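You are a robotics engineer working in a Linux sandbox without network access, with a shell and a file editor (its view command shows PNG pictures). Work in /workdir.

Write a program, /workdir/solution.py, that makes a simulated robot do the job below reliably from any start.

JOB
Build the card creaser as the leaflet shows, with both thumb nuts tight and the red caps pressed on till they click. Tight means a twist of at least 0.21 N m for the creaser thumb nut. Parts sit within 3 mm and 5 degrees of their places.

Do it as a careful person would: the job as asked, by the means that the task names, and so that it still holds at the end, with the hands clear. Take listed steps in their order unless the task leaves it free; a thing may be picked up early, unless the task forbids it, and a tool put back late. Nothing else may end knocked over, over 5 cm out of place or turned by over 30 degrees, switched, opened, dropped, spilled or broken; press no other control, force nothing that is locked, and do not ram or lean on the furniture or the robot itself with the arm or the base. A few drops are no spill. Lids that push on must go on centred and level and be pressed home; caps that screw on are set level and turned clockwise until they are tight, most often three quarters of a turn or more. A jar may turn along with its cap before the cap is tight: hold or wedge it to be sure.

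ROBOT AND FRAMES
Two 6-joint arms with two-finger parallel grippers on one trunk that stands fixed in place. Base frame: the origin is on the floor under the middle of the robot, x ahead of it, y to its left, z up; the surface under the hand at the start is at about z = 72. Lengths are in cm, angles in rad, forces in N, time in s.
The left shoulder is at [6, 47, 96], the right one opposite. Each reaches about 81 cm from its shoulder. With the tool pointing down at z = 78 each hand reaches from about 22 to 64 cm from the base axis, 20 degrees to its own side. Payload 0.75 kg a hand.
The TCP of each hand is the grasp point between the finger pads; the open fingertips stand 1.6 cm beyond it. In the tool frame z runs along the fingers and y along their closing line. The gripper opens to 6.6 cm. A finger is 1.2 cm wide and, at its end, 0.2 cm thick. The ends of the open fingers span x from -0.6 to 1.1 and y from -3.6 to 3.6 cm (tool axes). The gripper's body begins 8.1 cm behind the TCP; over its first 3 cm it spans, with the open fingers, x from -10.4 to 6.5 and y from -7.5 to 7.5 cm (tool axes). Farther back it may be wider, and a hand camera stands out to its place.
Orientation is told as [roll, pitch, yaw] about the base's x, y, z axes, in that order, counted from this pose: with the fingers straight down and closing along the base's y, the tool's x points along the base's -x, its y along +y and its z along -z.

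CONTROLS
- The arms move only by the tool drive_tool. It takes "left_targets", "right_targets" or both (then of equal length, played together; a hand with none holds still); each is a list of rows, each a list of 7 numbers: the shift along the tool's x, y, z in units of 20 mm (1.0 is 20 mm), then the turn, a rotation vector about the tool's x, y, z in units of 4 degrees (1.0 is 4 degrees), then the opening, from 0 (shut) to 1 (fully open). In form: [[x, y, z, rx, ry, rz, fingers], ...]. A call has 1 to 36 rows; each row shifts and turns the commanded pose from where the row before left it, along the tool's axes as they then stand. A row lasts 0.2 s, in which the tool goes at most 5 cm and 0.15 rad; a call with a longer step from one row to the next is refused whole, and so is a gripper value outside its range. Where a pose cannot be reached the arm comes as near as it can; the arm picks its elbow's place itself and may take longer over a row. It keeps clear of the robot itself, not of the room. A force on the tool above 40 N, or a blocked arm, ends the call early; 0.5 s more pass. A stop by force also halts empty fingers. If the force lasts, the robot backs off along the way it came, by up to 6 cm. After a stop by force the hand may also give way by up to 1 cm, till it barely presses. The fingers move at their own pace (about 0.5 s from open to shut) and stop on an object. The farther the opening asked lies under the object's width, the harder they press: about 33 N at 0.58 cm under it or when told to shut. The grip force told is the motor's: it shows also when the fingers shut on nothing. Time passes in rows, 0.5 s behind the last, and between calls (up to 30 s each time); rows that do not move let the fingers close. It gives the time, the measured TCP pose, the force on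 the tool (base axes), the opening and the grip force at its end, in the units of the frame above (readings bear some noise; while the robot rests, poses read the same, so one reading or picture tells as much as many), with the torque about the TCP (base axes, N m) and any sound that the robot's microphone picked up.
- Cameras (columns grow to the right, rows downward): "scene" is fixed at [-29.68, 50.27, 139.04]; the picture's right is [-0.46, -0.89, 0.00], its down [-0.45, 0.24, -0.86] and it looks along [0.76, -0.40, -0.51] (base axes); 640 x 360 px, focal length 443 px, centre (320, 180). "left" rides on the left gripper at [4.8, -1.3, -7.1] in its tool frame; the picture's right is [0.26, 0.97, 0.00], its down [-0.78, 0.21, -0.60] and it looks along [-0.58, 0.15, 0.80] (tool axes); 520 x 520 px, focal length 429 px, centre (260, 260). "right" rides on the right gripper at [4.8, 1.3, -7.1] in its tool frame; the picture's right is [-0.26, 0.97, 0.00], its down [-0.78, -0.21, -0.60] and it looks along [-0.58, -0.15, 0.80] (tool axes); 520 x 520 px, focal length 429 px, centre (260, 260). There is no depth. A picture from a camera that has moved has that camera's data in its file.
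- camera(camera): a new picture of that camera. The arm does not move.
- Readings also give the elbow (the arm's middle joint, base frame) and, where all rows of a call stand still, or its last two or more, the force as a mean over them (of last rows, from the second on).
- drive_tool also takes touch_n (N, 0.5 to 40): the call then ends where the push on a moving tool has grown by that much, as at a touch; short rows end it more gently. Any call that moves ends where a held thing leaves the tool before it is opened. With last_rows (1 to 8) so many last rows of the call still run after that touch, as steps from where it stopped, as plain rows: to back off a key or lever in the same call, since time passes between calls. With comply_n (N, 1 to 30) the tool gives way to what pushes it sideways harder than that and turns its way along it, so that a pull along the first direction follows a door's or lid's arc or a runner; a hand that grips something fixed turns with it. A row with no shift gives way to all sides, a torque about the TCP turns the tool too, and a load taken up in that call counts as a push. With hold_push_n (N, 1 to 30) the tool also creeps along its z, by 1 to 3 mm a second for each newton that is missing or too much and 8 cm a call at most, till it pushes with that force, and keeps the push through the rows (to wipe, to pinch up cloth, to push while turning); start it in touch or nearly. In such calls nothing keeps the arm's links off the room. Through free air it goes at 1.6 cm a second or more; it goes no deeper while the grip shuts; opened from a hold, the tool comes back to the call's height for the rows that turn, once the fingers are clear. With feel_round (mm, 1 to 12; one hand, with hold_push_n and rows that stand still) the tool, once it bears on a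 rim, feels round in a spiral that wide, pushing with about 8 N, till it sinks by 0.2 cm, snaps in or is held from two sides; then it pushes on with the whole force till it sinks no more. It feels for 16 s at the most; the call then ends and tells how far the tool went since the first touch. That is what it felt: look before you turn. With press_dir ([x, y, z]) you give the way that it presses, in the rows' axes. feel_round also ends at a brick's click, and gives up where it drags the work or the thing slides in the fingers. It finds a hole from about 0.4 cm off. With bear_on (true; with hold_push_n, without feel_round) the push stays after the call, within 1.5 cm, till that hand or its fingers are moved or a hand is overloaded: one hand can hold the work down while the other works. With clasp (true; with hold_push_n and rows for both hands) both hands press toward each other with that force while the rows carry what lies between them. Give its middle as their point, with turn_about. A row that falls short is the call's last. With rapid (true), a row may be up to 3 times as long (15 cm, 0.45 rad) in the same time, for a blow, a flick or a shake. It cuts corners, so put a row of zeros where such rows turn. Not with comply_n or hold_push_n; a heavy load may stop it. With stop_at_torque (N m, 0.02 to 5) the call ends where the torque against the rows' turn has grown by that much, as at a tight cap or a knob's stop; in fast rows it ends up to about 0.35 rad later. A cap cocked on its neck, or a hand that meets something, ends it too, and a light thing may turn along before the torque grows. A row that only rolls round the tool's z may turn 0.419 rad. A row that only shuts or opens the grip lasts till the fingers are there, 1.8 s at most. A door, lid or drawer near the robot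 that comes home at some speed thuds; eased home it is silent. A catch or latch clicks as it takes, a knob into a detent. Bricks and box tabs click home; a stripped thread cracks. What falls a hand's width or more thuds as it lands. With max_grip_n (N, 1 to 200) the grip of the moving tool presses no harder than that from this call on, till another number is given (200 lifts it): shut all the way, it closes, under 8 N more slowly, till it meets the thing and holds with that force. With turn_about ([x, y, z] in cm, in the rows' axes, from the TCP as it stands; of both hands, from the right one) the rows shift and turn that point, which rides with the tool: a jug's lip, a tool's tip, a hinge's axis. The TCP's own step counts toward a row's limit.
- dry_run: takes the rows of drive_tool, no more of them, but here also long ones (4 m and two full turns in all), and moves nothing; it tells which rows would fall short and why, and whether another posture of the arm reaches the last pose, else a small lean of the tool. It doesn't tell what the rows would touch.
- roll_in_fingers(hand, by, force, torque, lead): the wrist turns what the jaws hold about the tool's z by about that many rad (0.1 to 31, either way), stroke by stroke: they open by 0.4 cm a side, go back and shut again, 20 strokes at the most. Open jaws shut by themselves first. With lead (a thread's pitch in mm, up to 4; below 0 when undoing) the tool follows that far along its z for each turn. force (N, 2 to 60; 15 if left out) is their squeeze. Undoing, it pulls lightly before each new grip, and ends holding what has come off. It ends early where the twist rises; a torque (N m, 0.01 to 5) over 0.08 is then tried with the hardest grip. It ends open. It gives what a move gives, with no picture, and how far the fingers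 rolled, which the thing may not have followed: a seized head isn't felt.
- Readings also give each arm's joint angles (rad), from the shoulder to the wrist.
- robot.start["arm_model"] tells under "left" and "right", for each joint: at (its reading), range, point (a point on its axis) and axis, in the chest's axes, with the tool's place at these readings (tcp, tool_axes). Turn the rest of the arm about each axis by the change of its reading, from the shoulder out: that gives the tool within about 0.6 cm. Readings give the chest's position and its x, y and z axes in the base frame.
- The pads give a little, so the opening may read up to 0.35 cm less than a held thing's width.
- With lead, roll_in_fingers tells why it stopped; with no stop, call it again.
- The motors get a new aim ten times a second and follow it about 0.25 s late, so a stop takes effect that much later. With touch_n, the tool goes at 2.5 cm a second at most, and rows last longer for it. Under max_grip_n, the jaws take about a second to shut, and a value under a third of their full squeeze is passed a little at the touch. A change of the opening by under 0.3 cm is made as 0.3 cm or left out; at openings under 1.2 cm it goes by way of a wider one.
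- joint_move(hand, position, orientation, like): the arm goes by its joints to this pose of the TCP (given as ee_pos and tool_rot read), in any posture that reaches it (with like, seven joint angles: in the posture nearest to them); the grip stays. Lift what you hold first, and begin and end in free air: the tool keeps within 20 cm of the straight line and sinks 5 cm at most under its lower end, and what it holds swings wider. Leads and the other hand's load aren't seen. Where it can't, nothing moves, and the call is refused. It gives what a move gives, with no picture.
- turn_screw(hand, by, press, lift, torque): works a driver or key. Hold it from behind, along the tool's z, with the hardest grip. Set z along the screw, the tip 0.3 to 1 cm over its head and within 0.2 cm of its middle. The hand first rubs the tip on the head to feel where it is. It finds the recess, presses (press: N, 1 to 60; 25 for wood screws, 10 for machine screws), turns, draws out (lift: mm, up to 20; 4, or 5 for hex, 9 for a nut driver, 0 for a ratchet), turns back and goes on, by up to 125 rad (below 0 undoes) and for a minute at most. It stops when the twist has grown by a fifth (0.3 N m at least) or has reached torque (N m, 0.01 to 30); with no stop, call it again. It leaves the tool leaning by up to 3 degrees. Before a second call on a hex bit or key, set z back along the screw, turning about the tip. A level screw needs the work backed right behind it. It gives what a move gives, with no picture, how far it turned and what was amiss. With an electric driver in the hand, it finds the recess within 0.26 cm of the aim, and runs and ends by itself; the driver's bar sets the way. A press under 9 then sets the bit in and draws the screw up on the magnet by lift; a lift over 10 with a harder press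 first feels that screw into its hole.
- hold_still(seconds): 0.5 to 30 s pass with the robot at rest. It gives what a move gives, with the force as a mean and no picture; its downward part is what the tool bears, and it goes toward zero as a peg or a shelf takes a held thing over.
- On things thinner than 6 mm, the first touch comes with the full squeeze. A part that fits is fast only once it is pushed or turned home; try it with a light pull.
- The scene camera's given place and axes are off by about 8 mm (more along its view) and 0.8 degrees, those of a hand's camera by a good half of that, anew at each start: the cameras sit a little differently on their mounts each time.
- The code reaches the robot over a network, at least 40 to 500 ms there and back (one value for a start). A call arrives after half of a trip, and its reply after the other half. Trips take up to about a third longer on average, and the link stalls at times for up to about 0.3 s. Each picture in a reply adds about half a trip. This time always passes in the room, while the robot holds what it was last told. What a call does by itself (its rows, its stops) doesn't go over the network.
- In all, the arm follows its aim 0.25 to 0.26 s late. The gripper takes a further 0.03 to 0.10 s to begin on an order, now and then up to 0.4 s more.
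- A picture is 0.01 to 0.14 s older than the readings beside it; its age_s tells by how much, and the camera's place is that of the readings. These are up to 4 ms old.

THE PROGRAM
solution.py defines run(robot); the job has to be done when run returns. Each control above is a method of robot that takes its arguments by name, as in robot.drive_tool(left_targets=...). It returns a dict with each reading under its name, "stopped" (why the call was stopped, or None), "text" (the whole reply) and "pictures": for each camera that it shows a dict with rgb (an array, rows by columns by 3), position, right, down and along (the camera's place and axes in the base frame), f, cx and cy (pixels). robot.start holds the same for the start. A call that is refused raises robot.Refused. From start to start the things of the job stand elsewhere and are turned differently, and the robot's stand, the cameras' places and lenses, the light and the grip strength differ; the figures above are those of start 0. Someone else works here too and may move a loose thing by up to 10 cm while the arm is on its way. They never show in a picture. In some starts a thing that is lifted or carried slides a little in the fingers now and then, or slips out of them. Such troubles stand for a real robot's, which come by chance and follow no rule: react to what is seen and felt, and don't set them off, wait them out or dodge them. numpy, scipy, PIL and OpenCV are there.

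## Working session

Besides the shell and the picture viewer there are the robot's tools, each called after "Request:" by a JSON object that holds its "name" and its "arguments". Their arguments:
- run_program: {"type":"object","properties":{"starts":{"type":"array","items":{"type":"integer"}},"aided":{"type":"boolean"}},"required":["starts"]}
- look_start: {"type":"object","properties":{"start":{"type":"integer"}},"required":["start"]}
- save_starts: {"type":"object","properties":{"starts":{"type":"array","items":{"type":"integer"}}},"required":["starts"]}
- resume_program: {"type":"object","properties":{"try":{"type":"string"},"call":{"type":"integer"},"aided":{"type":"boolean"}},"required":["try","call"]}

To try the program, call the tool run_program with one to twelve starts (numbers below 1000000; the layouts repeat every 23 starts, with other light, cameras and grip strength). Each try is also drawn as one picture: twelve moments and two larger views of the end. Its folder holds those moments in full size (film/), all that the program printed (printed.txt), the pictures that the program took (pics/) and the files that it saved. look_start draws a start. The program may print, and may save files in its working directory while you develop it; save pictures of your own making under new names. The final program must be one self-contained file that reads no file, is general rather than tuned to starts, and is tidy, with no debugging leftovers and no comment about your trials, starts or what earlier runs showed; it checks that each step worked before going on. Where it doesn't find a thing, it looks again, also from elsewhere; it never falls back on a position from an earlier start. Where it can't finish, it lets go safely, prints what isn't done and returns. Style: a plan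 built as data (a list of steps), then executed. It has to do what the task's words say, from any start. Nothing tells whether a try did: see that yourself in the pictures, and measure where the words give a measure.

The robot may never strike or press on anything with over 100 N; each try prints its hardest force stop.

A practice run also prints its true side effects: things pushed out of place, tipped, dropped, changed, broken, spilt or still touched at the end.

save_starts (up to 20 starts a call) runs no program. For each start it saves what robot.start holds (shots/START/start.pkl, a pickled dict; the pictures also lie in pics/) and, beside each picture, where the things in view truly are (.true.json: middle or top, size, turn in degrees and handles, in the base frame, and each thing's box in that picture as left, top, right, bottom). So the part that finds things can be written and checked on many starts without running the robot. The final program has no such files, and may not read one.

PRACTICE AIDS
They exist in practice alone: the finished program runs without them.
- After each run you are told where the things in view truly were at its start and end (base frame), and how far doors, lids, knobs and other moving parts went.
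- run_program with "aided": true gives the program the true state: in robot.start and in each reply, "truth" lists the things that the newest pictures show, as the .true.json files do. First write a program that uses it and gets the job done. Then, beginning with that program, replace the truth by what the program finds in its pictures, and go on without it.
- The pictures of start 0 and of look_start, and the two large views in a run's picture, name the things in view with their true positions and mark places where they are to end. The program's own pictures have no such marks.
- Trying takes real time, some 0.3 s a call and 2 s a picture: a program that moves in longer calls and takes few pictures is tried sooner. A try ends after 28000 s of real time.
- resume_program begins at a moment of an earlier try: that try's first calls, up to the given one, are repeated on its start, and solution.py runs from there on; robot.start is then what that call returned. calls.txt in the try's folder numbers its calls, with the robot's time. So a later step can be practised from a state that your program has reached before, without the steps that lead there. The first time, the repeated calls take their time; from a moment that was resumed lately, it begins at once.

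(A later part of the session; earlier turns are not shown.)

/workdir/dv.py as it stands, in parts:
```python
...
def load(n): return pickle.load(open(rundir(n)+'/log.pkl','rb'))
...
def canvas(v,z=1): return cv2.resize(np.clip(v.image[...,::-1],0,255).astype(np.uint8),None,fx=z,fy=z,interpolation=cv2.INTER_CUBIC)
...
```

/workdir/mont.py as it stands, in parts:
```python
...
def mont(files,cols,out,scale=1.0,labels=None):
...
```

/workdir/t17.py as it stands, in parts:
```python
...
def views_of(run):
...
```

```bash
cd /workdir; cat src/a_geom.py src/b_shapes.py src/c_parts.py
```

```text
"""Builds the card creaser: finds each part with the hand cameras, grips it, and fits it as the leaflet shows.

Lengths are in cm and angles in rad. Poses are 4x4 matrices in the robot's base frame.
"""
import functools
import itertools
from dataclasses import dataclass, field

import cv2
import numpy as np
from scipy.spatial.transform import Rotation

X, Y, Z = np.eye(3)
HANDS = ("left", "right")
TABLE_Z, BOARD_Z, PLATE_Z = 72.0, 73.2, 74.8


class Setback(Exception):
    """An attempt went wrong; the step can be tried again."""


# ---------------------------------------------------------------- geometry

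def unit(v):
    v = np.asarray(v, float)
    return v / np.maximum(np.linalg.norm(v, axis=-1, keepdims=True), 1e-12)


def norm(v):
    return float(np.linalg.norm(v))


def angle(a, b):
    return float(np.arccos(np.clip(unit(a) @ unit(b), -1, 1)))


def turn(rotvec):
    rotvec = np.asarray(rotvec, float)
    return cv2.Rodrigues(rotvec)[0] if rotvec.ndim == 1 else Rotation.from_rotvec(rotvec).as_matrix()


def rotvec(matrix):
    return Rotation.from_matrix(matrix).as_rotvec()


def turn_onto(a, b):
    """The smallest rotation that takes direction a to direction b."""
    axis = np.cross(a, b)
    if norm(axis) < 1e-9:
        axis = np.cross(a, X if abs(a[0]) < 0.9 else Y)
    return turn(unit(axis) * angle(a, b))


def pose(position=(0, 0, 0), rotation=None):
    rotation = np.eye(3) if rotation is None else rotation
    out = np.zeros(np.broadcast_shapes(np.shape(position)[:-1], rotation.shape[:-2]) + (4, 4))
    out[..., :3, :3], out[..., :3, 3], out[..., 3, 3] = rotation, position, 1
    return out


def inverse(frame):
    back = np.swapaxes(frame[..., :3, :3], -1, -2)
    return pose(-(back @ frame[..., :3, 3:])[..., 0], back)


def apply(frame, points):
    return points @ frame[:3, :3].T + frame[:3, 3]


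def shifted(frame, shift):
    out = np.array(frame)
    out[..., :3, 3] += shift
    return out


def nudged(frame, change):
    """The frame shifted by change[:3] and turned about its own origin by change[3:]."""
    return pose(frame[:3, 3] + change[:3], turn(change[3:6]) @ frame[:3, :3])


def difference(frame, origin):
    return np.r_[frame[:3, 3] - origin[:3, 3], rotvec(frame[:3, :3] @ origin[:3, :3].T)]


def spun(frame, by):
    """The frame turned about its own z axis."""
    return frame @ pose(rotation=turn(np.multiply.outer(by, Z)))


def solve_robustly(residuals, start, weights, scales, rounds=3):
    """Gauss-Newton in which residuals far beyond their scale lose their say."""
    x = np.array(start, float)
    for _ in range(rounds):
        r = residuals(x)
        jacobian = np.stack([(residuals(x + 1e-5 * e) - r) / 1e-5 for e in np.eye(len(x))], 1)
        w = weights / (1 + (r / scales) ** 2) ** 2
        x -= np.linalg.solve(jacobian.T @ (jacobian * w[:, None]) + 1e-6 * np.eye(len(x)), jacobian.T @ (w * r))
    return x


# ---------------------------------------------------------------- shapes

def segment(a, b, spacing):
    a, b = np.asarray(a, float), np.asarray(b, float)
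    count = max(1, int(norm(b - a) / spacing))
    return a + ((np.arange(count) + 0.5) / count)[:, None] * (b - a), np.tile(unit(b - a), (count, 1))


def circle(centre, radius, spacing):
    a = np.linspace(0, 2 * np.pi, max(8, int(2 * np.pi * radius / spacing)), endpoint=False)
    out = np.c_[np.cos(a), np.sin(a), 0 * a]
    return centre + radius * out, np.cross(Z, out)


@dataclass
class Shape:
    """A rigid thing as it stands in the finished creaser.

    turned: (x, y, profile) of each round body; a profile lists (radius, z, is the rim sharp) from foot to top
    blocks: (low corner, high corner) of each box
    holes: (x, y, z, radius) of each hole's mouth
    lines: further straight edges
    """
    turned: list = field(default_factory=list)
    blocks: list = field(default_factory=list)
    holes: list = field(default_factory=list)
    lines: list = field(default_factory=list)

    def __post_init__(self):
        self.drums = [(x, y, min(a[0], b[0]), a[1], b[1]) for x, y, profile in self.turned
                      for a, b in zip(profile, profile[1:]) if b[1] > a[1]]
        bodies = [np.vstack([circle(np.array([x, y, z]), r, r / 4)[0] for r, z, _ in profile])
                  for x, y, profile in self.turned]
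        bodies += [np.array(list(itertools.product(*zip(low, high)))) for low, high in self.blocks]
        self.bodies, self.corners = bodies, np.vstack(bodies)
        self.half = np.abs(self.corners).max(0)

    def edges(self, eye, spacing):
        """Points and tangents of the edges that show from an eye (own frame), and which of them rim a hole."""
        found = [segment(a, b, spacing) for a, b in self.lines]
        for low, high in self.blocks:
            corners = np.array(list(itertools.product(*zip(low, high))))
            found += [segment(corners[i], corners[i | bit], spacing) for i in range(8) for bit in (1, 2, 4)
                      if not i & bit]
        for x, y, profile in self.turned:
            found += self.round_edges(np.array([x, y, 0.0]), profile, eye, spacing)
        plain = sum(len(points) for points, _ in found)
        found += [circle(np.array([x, y, z]), r, spacing) for x, y, z, r in self.holes]
        points, tangents = np.vstack([e[0] for e in found]), np.vstack([e[1] for e in found])
        seen = ~self.hides(points, eye)
        return points[seen], tangents[seen], (np.arange(len(points)) >= plain)[seen]

    @staticmethod
    def round_edges(foot, profile, eye, spacing):
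        outline = np.array([(0, profile[0][1])] + [p[:2] for p in profile] + [(0, profile[-1][1])])
        normals = unit(np.diff(outline, axis=0)[:, ::-1] * [1, -1])
        sight, found = eye - foot, []
        for k, (r, z, sharp) in enumerate(profile):
            points, tangents = circle(foot + z * Z, r, spacing)
            if not sharp:
                out = (points - foot)[:, :2] / r
                facing = [n[0] * (out @ sight[:2] - r) + n[1] * (sight[2] - z) > 0 for n in normals[k:k + 2]]
                points, tangents = points[facing[0] != facing[1]], tangents[facing[0] != facing[1]]
            found.append((points, tangents))
        for (r0, z0), (r1, z1), n in zip(outline[1:], outline[2:], normals[1:]):
            cosine = (r0 - n[1] / n[0] * (sight[2] - z0)) / max(norm(sight[:2]), 1e-9) if n[0] > 0.1 else 2
            for side in (1, -1) if abs(cosine) < 1 else ():
                a = np.arctan2(sight[1], sight[0]) + side * np.arccos(cosine)
                out = np.array([np.cos(a), np.sin(a), 0])
                found.append(segment(foot + r0 * out + z0 * Z, foot + r1 * out + z1 * Z, spacing))
        return found

    def hides(self, points, eye, skin=0.02):
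        """Which of the points lie behind the shape as seen from the eye (own frame)."""
        way = eye - points
        way = np.where(np.abs(way) < 1e-9, 1e-9, way)
        hidden = np.zeros(len(points), bool)
        for low, high in self.blocks:
            a, b = (np.add(low, skin) - points) / way, (np.subtract(high, skin) - points) / way
            hidden |= np.maximum(np.minimum(a, b).max(1), 0) < np.minimum(np.maximum(a, b).min(1), 1)
        flat = (way[:, :2] ** 2).sum(1)
        for x, y, r, z0, z1 in self.drums:
            off = points[:, :2] - (x, y)
            middle = -(off * way[:, :2]).sum(1) / flat
            half = np.sqrt(np.maximum(middle ** 2 - ((off ** 2).sum(1) - (r - skin) ** 2) / flat, 0))
            a, b = (z0 + skin - points[:, 2]) / way[:, 2], (z1 - skin - points[:, 2]) / way[:, 2]
            hidden |= (np.maximum(np.maximum(middle - half, np.minimum(a, b)), 0)
                       < np.minimum(np.minimum(middle + half, np.maximum(a, b)), 1))
        return hidden

    def distance(self, points):
        """Distance of points (own frame) from the solid; below zero inside it."""
        gaps = [np.abs(points - np.add(low, high) / 2) - np.subtract(high, low) / 2 for low, high in self.blocks]
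        for x, y, profile in self.turned:
            z0, z1 = profile[0][1], profile[-1][1]
            gaps.append(np.stack([np.hypot(points[..., 0] - x, points[..., 1] - y) - max(p[0] for p in profile),
                                  np.abs(points[..., 2] - (z0 + z1) / 2) - (z1 - z0) / 2], -1))
        return np.min([np.linalg.norm(np.maximum(g, 0), axis=-1) + np.minimum(g.max(-1), 0) for g in gaps], 0)


def round_shape(profile, bore=0.0, ends=(0, -1)):
    return Shape(turned=[(0, 0, profile)], holes=[(0, 0, profile[end][1], bore) for end in ends if bore])


def block_shape(half, holes=()):
    return Shape(blocks=[(np.negative(half), np.array(half))],
                 holes=[(0, y, side * half[2], r) for y, r in holes for side in (1, -1)])



# ---------------------------------------------------------------- the things of the job

AXLE_Y, POST_Y, POST_TOP = 2.2, 7.5, 9.85
SLOT = np.array([-4.78, -1.205])


def outline(low, high):
    corners = [(low[0], low[1], 0), (low[0], high[1], 0), (high[0], high[1], 0), (high[0], low[1], 0)]
    return list(zip(corners, corners[1:] + corners[:1]))


BASE = Shape(blocks=[((-7.18, -9.48, -1.55), (3.94, 9.48, 0))],
             turned=[(0, y, [(0.39, 0, False), (0.39, POST_TOP - 0.15, False), (0.295, POST_TOP, True)])
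                     for y in (POST_Y, -POST_Y)],
             holes=[(0, y, 0, 0.58) for y in (AXLE_Y, -AXLE_Y)],
             lines=outline(SLOT - (1.715, 0.296), SLOT + (1.715, 0.296)))
BOARD = Shape(blocks=[((-13.2, -38.0, TABLE_Z - PLATE_Z), (16.8, 38.0, BOARD_Z - PLATE_Z))])
```

```bash
cd /workdir; cat src/d_links.py src/d_room.py src/e_arm.py
```

```text
# ---------------------------------------------------------------- the arm's geometry

TOOL_IN_WRIST = np.array([-Z, Y, X]).T
JOINT_AXES, MOTORS = (2, 1, 1, 0, 1, 0), [0, 1, 3, 4, 5, 6]


def about(axis, by):
    """Rotations about one of the three coordinate axes."""
    i, j = (axis + 1) % 3, (axis + 2) % 3
    out = np.zeros(np.shape(by) + (3, 3))
    out[..., axis, axis], out[..., i, i], out[..., j, j] = 1, np.cos(by), np.cos(by)
    out[..., j, i], out[..., i, j] = np.sin(by), -np.sin(by)
    return out


class Links:
    """One arm's kinematics. Its joints are counted from the arm stretched out level along x, elbow up."""
    LOW = np.array([-2.0, -2.4, 0.45, -1.9, 0.25, -2.95])
    HIGH = np.array([2.0, -0.2, 2.5, 1.9, 2.1, 2.95])

    def __init__(self, model, chest):
        shoulder, elbow, wrist = np.array(model["point"])[[1, 3, 5]]
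        self.shoulder = shoulder + chest
        self.lengths = norm(elbow - shoulder), norm(wrist - elbow), norm(model["tcp"] - wrist)
        tool = pose(np.add(model["tcp"], chest), Rotation.from_matrix(np.transpose(model["tool_axes"])).as_matrix())
        joints = self.joints(tool)
        self.signs = np.sign((self.jacobian(joints)[3:].T * np.array(model["axis"])[MOTORS]).sum(1))
        self.zeros = joints - self.signs * np.array(model["at"])[MOTORS]

    def from_readings(self, angles, position):
        """The joints that the motors' angles tell, refined by the tool's more finely read position."""
        joints = self.zeros + self.signs * np.array(angles)[MOTORS]
        return joints + np.linalg.pinv(self.jacobian(joints)[:3]) @ (position - self.tool(joints)[:3, 3])

    def jacobian(self, joints):
        here, *moved = self.tool(joints + 1e-5 * np.eye(7, 6, -1))
        return np.array([difference(frame, here) for frame in moved]).T / 1e-5

    def tool(self, joints):
        rotation, place = np.eye(3), self.shoulder
        for k, length in enumerate((0, self.lengths[0], self.lengths[1], 0, 0, self.lengths[2])):
            rotation = rotation @ about(JOINT_AXES[k], joints[..., k])
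            place = place + length * rotation[..., 0]
        return pose(place, rotation @ TOOL_IN_WRIST)

    def joints(self, tool, least_bend=0.0):
        """The joints for tool poses; a pose beyond reach is drawn in till the elbow has the least bend."""
        upper, fore, hand = self.lengths
        link = tool[..., :3, :3] @ TOOL_IN_WRIST.T
        x, y, z = np.moveaxis(tool[..., :3, 3] - hand * link[..., 0] - self.shoulder, -1, 0)
        bend = np.arccos(np.clip((x * x + y * y + z * z - upper ** 2 - fore ** 2) / (2 * upper * fore), -1, 1))
        bend = np.maximum(bend, least_bend)
        pitch = -np.arctan2(z, np.hypot(x, y)) - np.arctan2(fore * np.sin(bend), upper + fore * np.cos(bend))
        swing = np.arctan2(y, x)
        m = about(1, -pitch - bend) @ about(2, -swing) @ link
        return np.stack([swing, pitch, bend, np.arctan2(m[..., 1, 0], -m[..., 2, 0]),
                         np.arccos(np.clip(m[..., 0, 0], -1, 1)), np.arctan2(m[..., 0, 1], m[..., 0, 2])], -1)

    def strain(self, joints):
        """How awkward postures are: near 0 when easy, infinite beyond the joints' range."""
        room = np.minimum(joints - self.LOW, self.HIGH - joints)
        cost = (np.maximum(0.3 - room, 0) ** 2).sum(-1) / 0.09 + 0.2 * joints[..., 3] ** 2 + 0.03 * joints[..., 5] ** 2
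        return np.where((room > 0).all(-1), cost, np.inf)


# ---------------------------------------------------------------- the gripper and the room it needs

OPEN_GAP = 6.6
FINGERS_DOWN = np.diag([-1.0, 1.0, -1.0])
FINGER_SECTIONS = ((1.6, 0.337, 0.5, -0.007, 0.164), (-4.0, -0.14, 2.06, 0.56, 2.68), (-5.6, 0, 2.8, 0.7, 3.4),
                   (-7.8, 0, 2.6, 0.7, 3.6))
GRIPPER_BLOCKS = (((-2.6, -7.5, -10.2), (2.6, 7.5, -7.8)), ((-10.4, -2.3, -13.5), (-5.0, 2.3, -9.3)),
                  ((2.6, -2.2, -9.5), (6.4, 2.2, -7.1)), ((-5.0, -2.5, -20.0), (3.0, 2.5, -10.2)))


@dataclass(eq=False)
class Thing:
    shape: Shape
    pose: np.ndarray


def finger_section(gap, side, z, middle, half, inner, outer):
    return [(middle + way * half, side * (gap / 2 + y), z) for way in (-1, 1) for y in (inner, outer)]


def finger_corners(gap, side):
    """The corners of a finger's tapered end in the tool frame: four at its tip, then four further back."""
    return np.array([corner for section in FINGER_SECTIONS[:2] for corner in finger_section(gap, side, *section)])


def face_points(low, high, spacing):
    grid = np.array(list(itertools.product(*(np.linspace(a, b, int((b - a) / spacing) + 2) for a, b in zip(low, high)))))
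    return grid[(np.isclose(grid, low) | np.isclose(grid, high)).any(1)]


@functools.cache
def gripper_balls(gap):
    """Balls (x, y, z, radius) that cover the gripper's surface, in the tool frame."""
    balls, sections = [], np.array(FINGER_SECTIONS[::-1])
    for z, side in itertools.product((1.6, 1.2, 0.7, 0.1, -0.6, -1.4, -2.2, -3.1, -4, -4.8, -5.6, -6.6), (1, -1)):
        corners = np.array(finger_section(gap, side, *(np.interp(z, sections[:, 0], c) for c in sections.T)))
        rim = np.unique(face_points(corners.min(0), corners.max(0), 0.9), axis=0)
        balls.append(np.c_[rim, np.full(len(rim), 0.05 * (1.6 - z))])
    for low, high in GRIPPER_BLOCKS:
        faces = face_points(low, high, 1.3 if high[2] > -8 else 2.2)
        balls.append(np.c_[faces, np.full(len(faces), 0.6 if high[2] > -8 else 1.0)])
    return np.vstack(balls)


def clearance(tools, balls, things, most=3.0):
    """For each tool pose, how far the balls stay from the table and the things; no more than most is told."""
    points = balls[:, :3] @ np.swapaxes(tools[:, :3, :3], 1, 2) + tools[:, None, :3, 3]
    room = np.minimum(points[..., 2] - TABLE_Z - balls[:, 3], most)
    radii, lowest, highest = np.broadcast_to(balls[:, 3], room.shape), points.min(1), points.max(1)
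    for thing in things:
        corners = apply(thing.pose, thing.shape.corners)
        low, high = corners.min(0) - most, corners.max(0) + most
        rows = np.flatnonzero(((highest > low) & (lowest < high)).all(1))
        row, ball = np.nonzero(((points[rows] > low) & (points[rows] < high)).all(-1))
        near = rows[row], ball
        room[near] = np.minimum(room[near], thing.shape.distance(apply(inverse(thing.pose), points[near])) - radii[near])
    return room.min(1)


def facing(heading, tilt):
    """Tool rotations with the fingers tilted from straight down toward a heading, and closing level across it."""
    return about(2, heading) @ about(1, np.negative(tilt)) @ FINGERS_DOWN


def free_path(links, start, goal, balls, things):
    """The lowest smooth arc between two postures that stays clear, or None."""
    ends = links.tool(np.array([start, goal]))
    count = int(np.clip(2 * norm(difference(*ends) * (1, 1, 1, 8, 8, 8)), 20, 90))
    t, end_room = np.linspace(0, 1, count)[:, None], clearance(ends, balls, things)
    blend = np.hstack([(1 - t) ** 3, 3 * t * (1 - t) ** 2, 3 * t * t * (1 - t), t ** 3])
    for lifts in sorted(itertools.product((0, 5, 11, 18, 27), repeat=2), key=sum):
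        vias = links.joints(shifted(ends, np.outer(lifts, Z)), least_bend=links.LOW[2])
        path = blend @ np.array([start, *np.clip(vias, links.LOW, links.HIGH), goal])
        tools = links.tool(path)
        way = np.r_[0, np.cumsum(np.linalg.norm(np.diff(tools[:, :3, 3], axis=0), axis=1))]
        wanted = np.minimum(np.minimum(end_room[0] + 0.2 * way, end_room[1] + 0.2 * (way[-1] - way)) - 0.3, 2.2)
        if (clearance(tools, balls, things) > wanted).all():
            return path
    return None


# ---------------------------------------------------------------- driving an arm

ROW_SHIFT, ROW_TURN, CALL_ROWS = 2.0, np.radians(4), 36


def picture_pose(picture):
    axes = np.array([picture["right"], picture["down"], picture["along"]]).T
    return pose(picture["position"], Rotation.from_matrix(axes).as_matrix())


def between(start, end, count):
    """Evenly spaced poses on the straight way from start to end."""
    change, shares = difference(end, start), np.linspace(0, 1, count)[:, None]
    return pose(start[:3, 3] + shares * change[:3], turn(shares * change[3:]) @ start[:3, :3])


def steps_of(poses):
    """Shift and turn from each pose to the next, in the axes of the former."""
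    steps = inverse(poses[:-1]) @ poses[1:]
    return steps[:, :3, 3], rotvec(steps[:, :3, :3])


class Arm:
    """One arm, worked in true joints: the motors' readings plus an offset that calibration finds.

    A soft joint stays behind its command by its sag, and by its play against the way it last moved;
    at rest it slowly creeps out of that play. Commands lead the wanted joints by as much.
    """
    PLAY = np.array([2.6, 10.0, 6.0, 3.0, 3.0, 2.5]) * 1e-3
    CREEP_SECONDS = 40

    def __init__(self, robot, hand):
        self.robot, self.hand = robot, hand
        self.links = Links(robot.start["arm_model"][hand], robot.start["chest position"])
        self.offset, self.sag, self.lead = np.zeros((3, 6))
        self.reply, self.opening, self.touching = robot.start, OPEN_GAP, False
        self.wait(1.5)
        self.command = self.read
        self.given_mount = inverse(self.tool) @ picture_pose(robot.camera(camera=hand)["pictures"][hand])
        self.mount = self.given_mount

    def note(self, reply):
        self.lead = self.lead * np.exp((self.reply["clock"] - reply["clock"]) / self.CREEP_SECONDS)
        self.reply = reply
        self.read = self.links.from_readings(reply[self.hand + "_joint angles"], reply[self.hand + "_ee_pos"])
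        self.gap = reply[self.hand + "_finger_gap"]
        self.force = np.array(reply[self.hand + "_contact_force"])

    @property
    def joints(self):
        return self.read + self.offset

    @property
    def tool(self):
        return self.links.tool(self.joints)

    def wait(self, seconds):
        self.note(self.robot.hold_still(seconds=seconds))

    def send(self, commands, **options):
        """Plays one row for each commanded posture; tells whether the call ran to its end."""
        shifts, turns = steps_of(self.links.tool(np.vstack([self.command, commands])))
        rows = np.c_[shifts / ROW_SHIFT, turns / ROW_TURN, np.full(len(shifts), np.clip(self.opening / OPEN_GAP, 0, 1))]
        self.note(self.robot.drive_tool(**{self.hand + "_targets": rows.tolist()}, **options))
        cut_short = bool(self.reply["stopped"]) or any("out of reach" in key for key in self.reply)
        self.command = self.read if cut_short else commands[-1]
        return not cut_short

    def follow(self, path, speed, **options):
        """Moves through postures, the first being the present one, easing in and out at up to speed cm a row."""
        if not self.touching:
            self.sag = self.command - (path[0] - self.offset) - self.lead * self.PLAY
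        shifts, turns = steps_of(self.links.tool(path))
        way = np.r_[0, np.cumsum(np.maximum(np.linalg.norm(shifts, axis=1), 27 * np.linalg.norm(turns, axis=1)) + 1e-9)]
        count = int(1.6 * way[-1] / speed) + 2
        calls = -(-count // (CALL_ROWS - 2))
        ease = (1 - np.cos(np.linspace(0, np.pi, -(-count // calls) + 1))) / 2
        for call in range(calls):
            marks = (call + np.r_[ease, 1, 1]) / calls * way[-1]
            wanted = np.stack([np.interp(marks, way, column) for column in path.T], 1) - self.offset
            leads = np.array(list(itertools.accumulate(
                np.diff(wanted, axis=0), lambda lead, step: np.clip(lead + step / 1e-3, -1, 1), initial=self.lead)))
            done = self.send((wanted + self.sag + leads * self.PLAY)[1:], **options)
            self.lead = leads[-1] if done else np.zeros(6)
            if not done:
                return False
        return True

    def glide(self, goal, speed=0.8, **options):
        """Moves the tool straight to a pose. A turn too small to be made reliably is left out."""
        start = self.tool
        if norm(difference(goal, start)[3:]) < 0.009:
            start = pose(start[:3, 3], goal[:3, :3])
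        return self.follow(self.links.joints(between(start, goal, 25)), speed, **options)

    def settle(self, goal, within=(0.05, 0.12), tries=6):
        """Brings the tool to a pose, to within so much sideways and up or down."""
        for _ in range(tries):
            miss = difference(goal, self.tool)
            if norm(miss[:2]) < within[0] and abs(miss[2]) < within[1] and norm(miss[3:]) < 0.012:
                break
            self.glide(goal, 0.5)

    def look(self):
        self.wait(0.5)
        return View(self.robot.camera(camera=self.hand)["pictures"][self.hand], self)
```

```bash
cd /workdir; cat src/f_view.py src/g_calibrate.py
```

```text
# ---------------------------------------------------------------- pictures

class View:
    """A hand camera's picture, with the posture it was taken in."""

    def __init__(self, picture, arm):
        self.image = cv2.GaussianBlur(picture["rgb"].astype(np.float32), (0, 0), 0.6)
        self.focal, self.centre = picture["f"], np.array([picture["cx"], picture["cy"]]) - 0.5
        self.arm, self.gap = arm, arm.gap
        self.read = arm.links.joints(picture_pose(picture) @ inverse(arm.given_mount))
        self.refresh()

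    def refresh(self):
        """Places the camera by the arm's present calibration and masks the fingers."""
        self.tool = self.arm.links.tool(self.read + self.arm.offset)
        self.camera = self.tool @ self.arm.mount
        covered = np.zeros(self.image.shape[:2], np.uint8)
        for side in (1, -1):
            corners = self.project(finger_corners(self.gap, side), self.arm.mount)
            cv2.fillConvexPoly(covered, cv2.convexHull(corners.astype(np.int32)), 1)
        self.clear = cv2.dilate(covered, np.ones((9, 9))) == 0

    @property
    def eye(self):
        return self.camera[:3, 3]

    def project(self, points, camera=None):
        camera = self.camera if camera is None else camera
        seen = (points - camera[:3, 3]) @ camera[:3, :3]
        return seen[..., :2] / np.maximum(seen[..., 2:], 0.5) * self.focal + self.centre

    def ray(self, pixels):
        flat = (np.asarray(pixels, float) - self.centre) / self.focal
        return unit(np.concatenate([flat, np.ones_like(flat[..., :1])], -1) @ self.camera[:3, :3].T)

    def on_plane(self, pixels, z):
        rays = self.ray(pixels)
        return self.eye + rays * (z - self.eye[2]) / np.minimum(rays[..., 2:], -0.05)

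    def inside(self, pixels, border=3):
        return ((pixels > border) & (pixels < np.array(self.clear.shape[::-1]) - 1 - border)).all(-1)

    def pick(self, array, pixels):
        columns, rows = np.moveaxis(np.clip(pixels + 0.5, 0, np.array(self.clear.shape[::-1]) - 1).astype(int), -1, 0)
        return array[rows, columns]

    def shows(self, points):
        pixels = self.project(points)
        return self.inside(pixels) & self.pick(self.clear, pixels) & ((points - self.eye) @ self.camera[:3, 2] > 1)

    def find_edges(self, points, tangents, reach, camera=None):
        """Searches across projected edge points for the picture's edges, about reach pixels far.

        Gives the pixels, the ways searched, how far along these an edge lies, and its strength from 0 to 1.
        """
        pixels = self.project(points, camera)
        along = unit(self.project(points + 0.01 * tangents, camera) - pixels)
        across = along[:, ::-1] * (1, -1)
        ticks = np.arange(-int(2 * reach + 3), int(2 * reach + 3) + 1)
        line = (pixels[:, None] + ticks[:, None] * across[:, None]).astype(np.float32)
        colours = sum(cv2.remap(self.image, line + (side * along[:, None]).astype(np.float32), None, cv2.INTER_LINEAR,
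                                borderMode=cv2.BORDER_REPLICATE) for side in (-1.5, 0, 1.5)) / 3
        slope = np.linalg.norm(colours[:, 2:] - colours[:, :-2], axis=2)
        before, here, after, ticks = slope[:, :-2], slope[:, 1:-1], slope[:, 2:], ticks[2:-2]
        strength = np.where((here >= before) & (here > after) & (here > 8), here / (here + 25), 0)
        best = np.arange(len(points)), (strength * np.exp(-0.5 * (ticks / reach) ** 2)).argmax(1)
        fine = 0.5 * (before - after)[best] / np.minimum((before - 2 * here + after)[best], -1e-6)
        return pixels, across, ticks[best[1]] + np.clip(fine, -1, 1), strength[best]

    def leverage(self, points, across):
        """How far points move across their edges, in pixels, for each cm they shift."""
        seen = (points - self.eye) @ self.camera[:3, :3]
        inward = -(across * seen[:, :2]).sum(1) / seen[:, 2]
        return (np.c_[across, inward] * self.focal / seen[:, 2:]) @ self.camera[:3, :3].T


@dataclass
class Fit:
    """A pose fitted to pictures: the share of its edges that were found there, and how many were looked for."""
    pose: np.ndarray
    support: float = 0.0
    count: int = 0


def visible_edges(shape, place, view, others, spacing):
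    eye = apply(inverse(place), view.eye)
    points, tangents, _ = shape.edges(eye, spacing * norm(eye) / view.focal)
    points, tangents = apply(place, points), tangents @ place[:3, :3].T
    seen = view.shows(points)
    for other in others:
        back = inverse(other.pose)
        seen &= ~other.shape.hides(apply(back, points), apply(back, view.eye), skin=-0.03)
    return points[seen], tangents[seen]


def fit_edges(shape, start, views, reaches, leeway=(3, 3, 3, 1, 1, 1), others=(), spacing=4):
    """Moves a shape from a starting pose till its edges lie on those of the pictures.

    leeway tells how far it may be expected to shift along and turn about the base's axes;
    others are things that may hide it.
    """
    place, stiffness = start, 1 / np.square(leeway)
    for reach in reaches:
        rows = []
        for view in views:
            points, tangents = visible_edges(shape, place, view, others, spacing)
            if len(points):
                _, across, offsets, strength = view.find_edges(points, tangents, reach)
                lever = view.leverage(points, across)
                rows.append(np.c_[lever, np.cross(points - place[:3, 3], lever), offsets, strength])
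        if not rows:
            return Fit(start)
        rows = np.vstack(rows)
        jacobian, offsets, strength, change = rows[:, :6], rows[:, 6], rows[:, 7], np.zeros(6)
        for _ in range(3):
            misses = offsets - jacobian @ change
            weights = strength / (1 + (misses / reach) ** 2) ** 2 / max(reach, 1) ** 2
            change += np.linalg.solve(jacobian.T @ (jacobian * weights[:, None]) + np.diag(stiffness),
                                      jacobian.T @ (weights * misses) - stiffness * (difference(place, start) + change))
        place = nudged(place, change)
    found = np.minimum(strength / 0.4, 1) * np.exp(-0.5 * ((offsets - jacobian @ change) / 0.8) ** 2)
    return Fit(place, float(found.mean()), len(found))


# ---------------------------------------------------------------- finding the base and calibrating on it

MAP_STEP = 0.5
BASE_MIDDLE = np.array([-1.62, 0, 0])


def base_guesses(view, yaws):
    """Poses at which a plate of the base's size is bluer than what lies on each side of it, the likeliest first."""
    ticks, guesses = np.arange(-30, 31) * MAP_STEP, []
    around = np.stack(np.broadcast_arrays(ticks[:, None], ticks, 0), -1)
    for z in PLATE_Z + np.array([0, -2.5, 2.5]):
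        ground = np.stack(np.broadcast_arrays(np.arange(10, 85, MAP_STEP)[:, None], np.arange(-60, 60, MAP_STEP), z), -1)
        colours = np.log(view.pick(view.image, view.project(ground)) + 8)
        blueness, shown = colours[..., 2] - colours[..., 0], view.shows(ground)
        if shown.sum() < 500:
            continue
        low, high = np.percentile(blueness[shown], (10, 90))
        blueness = (np.clip((blueness - low) / (high - low) * 3 - 1.5, -1, 1) * shown).astype(np.float32)
        for yaw in yaws:
            own = (around @ turn(yaw * Z))[..., :2]
            beyond = np.abs(own) - (5.56, 9.48)
            sides = [(way * own[..., k] > 0) & (np.abs(beyond[..., k] - 1.7) < 1.2) & (beyond[..., 1 - k] < 0)
                     for k in (0, 1) for way in (1, -1)]
            plate, *sides = [cv2.filter2D(blueness, -1, area / area.sum(), borderType=cv2.BORDER_CONSTANT)
                             for area in [beyond.max(-1) < 0, *sides]]
            match = 2 * plate - np.mean(sides, 0) - np.max(sides, 0)
            best = np.unravel_index(match.argmax(), match.shape)
            guesses.append((match[best], pose(ground[best] - turn(yaw * Z) @ BASE_MIDDLE, turn(yaw * Z))))
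    return [place for _, place in sorted(guesses, key=lambda guess: -guess[0])]


def sight_base(view, guesses):
    """The base's pose as one picture and a still uncertain camera pose make it out, or None."""
    fits = []
    for lean, guess in itertools.product((0 * X, X, -X, Y, -Y), guesses):
        fit = fit_edges(BASE, nudged(guess, np.r_[0, 0, 0, 0.07 * lean]), [view], (14, 12, 10, 8, 6, 4, 3, 2, 1.5, 1),
                        (3, 3, 3, 0.1, 0.1, 0.1), spacing=7)
        fits += [fit] * (fit.count > 100 and fit.support > 0.7)
        if fits and fits[-1].support > 0.88:
            break
    return max(fits, key=lambda fit: fit.support).pose if fits else None


def finger_edges(view):
    """Points and tangents, in the tool frame, of the fingers' outline in a picture."""
    found = []
    for side in (1, -1):
        corners = finger_corners(view.gap, side)
        hull = cv2.convexHull(view.project(corners, view.arm.mount).astype(np.float32), returnPoints=False).ravel()
        found += [segment(corners[i], corners[j], 0.2) for i, j in zip(hull, np.roll(hull, 1)) if min(i, j) < 4]
    points, tangents = np.vstack([edge[0] for edge in found]), np.vstack([edge[1] for edge in found])
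    seen = view.inside(view.project(points, view.arm.mount))
    return points[seen], tangents[seen]


def calibrate(arms, sightings, base, finger_reaches=()):
    """Finds the joints' offsets, the cameras' mounts and the base's pose that explain all sightings of the base.

    A sighting is a view with the base's pose in its camera's frame. With finger_reaches the outline of the
    fingers in these views ties each mount to its tool. Gives the base's pose and each sighting's miss in pixels.
    """
    marks = np.array([(x, y, 0) for x in (-7, 4) for y in (-9, 9)] + [(0, y, POST_TOP) for y in (POST_Y, -POST_Y)])
    usual = np.r_[20, 20, 1, np.tile([0.02, 0.02, 0.02, 0.07, 0.07, 0.07, 0.4, 0.4, 0.4, 0.007, 0.007, 0.007], 2)]
    level = pose((*base[:2, 3], PLATE_Z), turn(np.arctan2(base[1, 0], base[0, 0]) * Z))

    def unpack(x):
        own = dict(zip(arms, x[3:].reshape(2, 12)))
        return (nudged(level, np.r_[x[:2], 0, 0, 0, x[2]]),
                {arm: (own[arm][:6], nudged(arm.given_mount, own[arm][6:])) for arm in arms})

    def residuals(x, outlines):
        place, settings = unpack(x)
        misses = []
        for view, seen in sightings:
            offset, mount = settings[view.arm]
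            misses.append((view.project(apply(place, marks), view.arm.links.tool(view.read + offset) @ mount)
                           - view.project(apply(seen, marks), pose())).ravel())
        for view, points, across, targets in outlines:
            misses.append(((view.project(points, settings[view.arm][1]) - targets) * across).sum(1))
        return np.concatenate([x / usual, *misses])

    x = np.r_[0, 0, 0, np.ravel([np.r_[arm.offset, difference(arm.mount, arm.given_mount)] for arm in arms])]
    for reach in (None, *finger_reaches):
        outlines, weights = [], [np.ones(len(x) + 2 * len(marks) * len(sightings))]
        for view, _ in sightings if reach else ():
            points, tangents = finger_edges(view)
            pixels, across, offsets, strength = view.find_edges(points, tangents, reach, view.arm.mount)
            outlines.append((view, points, across, pixels + offsets[:, None] * across))
            weights.append(0.1 * strength)
        weights = np.concatenate(weights)
        scales = np.r_[np.full(len(x), 1e3), np.full(2 * len(marks) * len(sightings), 6 if reach else 300)]
        x = solve_robustly(lambda x: residuals(x, outlines), x, weights,
                           np.r_[scales, np.full(len(weights) - len(scales), reach or 1)], 2 if reach else 4)
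        for arm, setting in unpack(x)[1].items():
            arm.offset, arm.mount = setting
    misses = residuals(x, [])[len(x):].reshape(len(sightings), -1)
    return unpack(x)[0], np.sqrt((misses ** 2).mean(1))
```

```bash
cd /workdir; cat src/m_bench.py build.py dev/hooks.py dev/survey.py dv.py t17.py mont.py
```

```text
# ---------------------------------------------------------------- looking about

AIM_PIXEL = np.array([0.0, -0.13, 1.0])
CALIBRATION_LOOKS = ((0, -25, 36), (0, 15, 24), (60, 25, 26), (110, -10, 30), (20, 35, 24), (-60, 25, 26),
                     (-110, -10, 26), (-20, -30, 22))
BACKDROP = Shape(blocks=[((26, -90, -3), (60, 90, 30)), ((12, 48, -3), (60, 90, 30))])
ANYTHING = Shape(blocks=[((10, -90, 0), (100, 90, 86))])


class Bench:
    """The two arms, and what they know of the things before them."""

    def __init__(self, robot):
        self.arms = {hand: Arm(robot, hand) for hand in HANDS}
        self.fixed, self.parts = [Thing(ANYTHING, pose())], []
        self.base, self.sightings, self.parked = None, [], set()

    def things(self, *but):
        return [thing for thing in self.fixed + self.parts if thing not in but]

    def travel(self, arm, goal, speed=3.0):
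        """Takes an arm to a posture through free air, with the other one out of its way."""
        for other in self.arms.values():
            if other is not arm:
                self.park(other)
        self.parked.discard(arm)
        self.swing(arm, goal, speed)

    def swing(self, arm, goal, speed):
        path = free_path(arm.links, arm.joints, goal, gripper_balls(round(arm.gap, 1)), self.things())
        if path is None or not arm.follow(path, speed):
            raise Setback(f"the {arm.hand} arm found no free way")

    def park(self, arm):
        if arm not in self.parked:
            side = np.sign(arm.links.shoulder[1])
            self.swing(arm, arm.links.joints(pose(arm.links.shoulder + (23, -3 * side, 8), facing(-0.2 * side, 0))), 3.5)
            self.parked.add(arm)

    def viewpoint(self, arm, target, swing, tilt, distance):
        """The posture, as near as can be to the wanted one, whose camera has the target in the picture's clear part.

        swing is the heading counted from the way that the arm reaches.
        """
        swings, tilts, distances = (a.ravel() for a in np.meshgrid(
            swing + np.radians(np.arange(-90, 91, 15)), np.radians(np.arange(-40, 41, 10)), distance * np.array([1, 1.2, 1.45])))
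        reach = target - arm.links.shoulder
        rotations = facing(np.arctan2(reach[1], reach[0]) + swings, tilts)
        aim = arm.mount[:3, 3] + distances[:, None] * (arm.mount[:3, :3] @ unit(AIM_PIXEL))
        tools = pose(target - (rotations @ aim[..., None])[..., 0], rotations)
        joints = arm.links.joints(tools)
        cost = 0.3 * arm.links.strain(joints) + (swings - swing) ** 2 + 3 * (tilts - tilt) ** 2 + 3 * np.log(distances / distance)
        for k in np.argsort(cost)[:np.isfinite(cost).sum()]:
            if clearance(tools[k:k + 1], gripper_balls(OPEN_GAP), self.things())[0] > 2.5:
                return joints[k]
        raise Setback(f"the {arm.hand} arm can't get a look at {np.round(target)}")

    def look_at(self, arm, target, swing, tilt, distance):
        self.travel(arm, self.viewpoint(arm, np.asarray(target, float), np.radians(swing), np.radians(tilt), distance))
        return arm.look()

    def sight(self, view):
        """Adds a picture to the calibration if it shows the base."""
        if self.base is None:
            guesses = base_guesses(view, np.radians(np.arange(0, 360, 10)))[:6]
        else:
            yaw = np.arctan2(self.base[1, 0], self.base[0, 0])
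            guesses = [self.base, *base_guesses(view, yaw + np.array([-0.1, 0, 0.1]))[:2]]
        seen = sight_base(view, guesses)
        if seen is not None:
            self.sightings.append((view, inverse(view.camera) @ seen))
            self.recalibrate(seen if self.base is None else self.base)

    def recalibrate(self, base, finger_reaches=()):
        self.base, misses = calibrate(list(self.arms.values()), self.sightings, base, finger_reaches)
        if misses.max() > 3 and len(misses) > 4:
            del self.sightings[misses.argmax()]
            self.recalibrate(self.base, finger_reaches)

    def survey(self):
        """Finds the base, calibrates each arm on it and takes pictures of all of the board."""
        views = []
        for hand in ("right", "left"):
            arm = self.arms[hand]
            side = np.sign(arm.links.shoulder[1])
            for x, y in itertools.product((43, 55, 32), (0, 18, -12, 35)):
                if self.base is None:
                    self.sight(self.look_at(arm, (x, side * y, PLATE_Z), 0, -20, 42))
            if self.base is None:
                continue
            for look in CALIBRATION_LOOKS:
                views.append(self.look_at(arm, apply(self.base, BASE_MIDDLE + 2 * Z), *look))
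                self.sight(views[-1])
            for x, y, swing in ((-7, 14, 0), (12, 12, 0), (12, 34, 0), (-7, 36, 0)):
                views.append(self.look_at(arm, apply(self.base, np.array([x, side * y, -1.6])), swing, -20, 36))
        self.recalibrate(self.base, (10, 7, 5, 3, 2, 1.5))
        return views
import sys,glob
src=''.join(open(f).read() for f in sorted(glob.glob('/workdir/src/*.py')))
open('/workdir/lib.py','w').write(src)
if len(sys.argv)>1:
    extra=''
    if sys.argv[1]!='final':
        extra='\n\n'+open('/workdir/dev/hooks.py').read()+''.join('\n\n'+open(f'/workdir/dev/{n}.py').read() for n in sys.argv[1:] if n!='hooks')
    open('/workdir/solution.py','w').write(src+extra)
import pickle as _pickle, time as _time, sys as _sys
np.set_printoptions(precision=3, suppress=True, linewidth=200)
def _strip(r):
    r = dict(r)
    if 'pictures' in r:
        r['pictures'] = {h: {k: v for k, v in p.items() if k != 'rgb'} for h, p in r['pictures'].items()}
    return r
class Logged:
    def __init__(s, robot):
        s._r = robot; s.start = robot.start; s.Refused = robot.Refused; s.log = [('start', {}, _strip(robot.start))]; s.notes = []
    def __getattr__(s, name):
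        if name.startswith('_'): raise AttributeError(name)
        def call(**k):
            try: r = getattr(s._r, name)(**k)
            except s.Refused as e:
                s.log.append((name, k, {'refused': str(e)})); raise
            s.log.append((name, k, _strip(r))); return r
        return call
    def remark(s, *a): s.notes.append((len(s.log) - 1, *a))
    def save(s): _pickle.dump((s.log, s.notes), open('log.pkl', 'wb'))
def run(robot):
    robot = Logged(robot)
    try:
        b = Bench(robot)
        b.survey()
        _, m = calibrate(list(b.arms.values()), b.sightings, b.base, (1.5,))
        print(len(m), m.max().round(2), difference(b.base, pose())[[0, 1, 5]])
        robot.remark('cal', b.base, {h: (a.offset, a.mount, a.given_mount) for h, a in b.arms.items()})
    finally:
        robot.save()
import pickle,glob,cv2,numpy as np,os
from mont import mont
np.set_printoptions(precision=3,suppress=True,linewidth=200)
def rundir(n): return glob.glob(f'/workdir/runs/{n}*')[0] if not os.path.isdir(f'/workdir/runs/{n}') else f'/workdir/runs/{n}'
def load(n): return pickle.load(open(rundir(n)+'/log.pkl','rb'))
import functools
@functools.cache
def picmap(n):
    L,_=load(n);fs=sorted((f for f in glob.glob(rundir(n)+'/pics/*.png') if not os.path.basename(f).startswith('000')),key=lambda f:int(os.path.basename(f).split('_')[0]))
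    idx=[i for i,l in enumerate(L) if l[0]=='camera'];assert len(idx)==len(fs),(len(idx),len(fs));return dict(zip(idx,fs))
def with_rgb(n,i,r):
    r=dict(r)
    if 'pictures' in r:
        r['pictures']={h:dict(p,rgb=cv2.imread(picmap(n)[i] if i else f'{rundir(n)}/pics/000_{h}.png')[...,::-1].copy()) for h,p in r['pictures'].items()}
    return r
class Fake:
    def __init__(s,start): s.start=start
def canvas(v,z=1): return cv2.resize(np.clip(v.image[...,::-1],0,255).astype(np.uint8),None,fx=z,fy=z,interpolation=cv2.INTER_CUBIC)
def dots(im,px,z=1,col=(0,255,0),r=6):
    for u in (px+0.5)*z-0.5:
        if np.abs(u).max()<1e4: cv2.circle(im,(int(round(u[0]*8)),int(round(u[1]*8))),r,col,-1,cv2.LINE_AA,3)
    return im
def overlay(v,items,z=1,im=None,col=(0,255,0)):
    import lib
    im=canvas(v,z) if im is None else im
    for shape,place in items:
        p,_=lib.visible_edges(shape,place,v,(),4)
        dots(im,v.project(p),z,col)
    return im
from lib import *
from dv import *
def views_of(run):
    L,N=load(run);cal=[n for n in N if n[1]=='cal'][0];st=L[0][2];arms={}
    for h in HANDS:
        a=Arm.__new__(Arm);a.hand=h;a.links=Links(st['arm_model'][h],st['chest position']);c=cal[3][h];a.offset,a.mount=c[:2];a.gap=6.59
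        a.given_mount=c[2] if len(c)>2 else inverse(a.links.tool(a.links.from_readings(st[h+'_joint angles'],st[h+'_ee_pos'])))@picture_pose(st['pictures'][h]);arms[h]=a
    V=[]
    for i,(k,a,r) in enumerate(L):
        if k=='camera' and i>4 and not(L[i-2][0]=='camera'):
            h=a['camera'];v=View(with_rgb(run,i,r)['pictures'][h],arms[h]);v.truth=r.get('truth');V.append(v)
    return cal[2],V
def mosaic(base,V,step=0.12):
    g=np.stack(np.broadcast_arrays(np.arange(42,-28,-step)[:,None],np.arange(70,-70,-step),-1.6),-1);g=apply(base,g)
    best=np.full(g.shape[:2],-9.);im=np.zeros(g.shape[:2]+(3,),np.uint8)
    for v in V:
        sc=np.where(v.shows(g),unit(v.eye-g)[...,2],-9);m=sc>best;best[m]=sc[m];im[m]=v.pick(v.image,v.project(g[m]))[:,::-1]
    for x in(-14,16.7):
        for y in(-37,37): cv2.circle(im,(int((70-y)/step),int((42-x)/step)),3,(0,255,0),-1)
    return im
if __name__=='__main__':
    mont([mosaic(*views_of(r)) for r in('009_start4','009_start11')],1,'v/a.png')
import sys,cv2,numpy as np
def mont(files,cols,out,scale=1.0,labels=None):
    ims=[cv2.imread(f) if isinstance(f,str) else f for f in files]
    ims=[cv2.resize(i,None,fx=scale,fy=scale,interpolation=cv2.INTER_CUBIC if scale>1 else cv2.INTER_AREA) for i in ims]
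    h=max(i.shape[0] for i in ims);w=max(i.shape[1] for i in ims)
    rows=(len(ims)+cols-1)//cols
    M=np.zeros((rows*h,cols*w,3),np.uint8)
    for k,i in enumerate(ims):
        r,c=divmod(k,cols);M[r*h:r*h+i.shape[0],c*w:c*w+i.shape[1]]=i
        if labels: cv2.putText(M,str(labels[k]),(c*w+4,r*h+18),0,0.6,(0,255,255),2)
    cv2.imwrite(out,M)
```

View /workdir/start0/pics/000_scene.png

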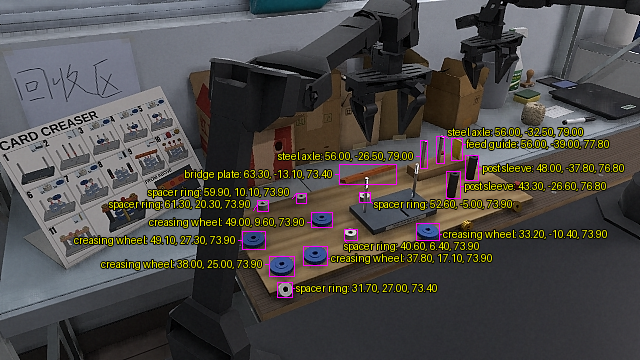

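```bash
cd /workdir; rm -f D.pkl; python3 build.py survey; python3 - <<'E'
from t17 import *
L,N=load('016_start3')
print([ (i,l[0]) for i,l in enumerate(L) if l[0]=='camera'])
b,V=views_of('016_start3');print(len(V))
mont([canvas(v) for v in V],6,'v/a.png',0.6)
E
```

```text
[(2, 'camera'), (4, 'camera'), (8, 'camera'), (11, 'camera'), (14, 'camera'), (17, 'camera'), (20, 'camera'), (23, 'camera'), (26, 'camera'), (29, 'camera'), (32, 'camera'), (35, 'camera'), (38, 'camera'), (41, 'camera'), (44, 'camera'), (48, 'camera'), (51, 'camera'), (54, 'camera'), (57, 'camera'), (60, 'camera'), (63, 'camera'), (66, 'camera'), (69, 'camera'), (72, 'camera'), (75, 'camera'), (78, 'camera'), (81, 'camera')]
25
```

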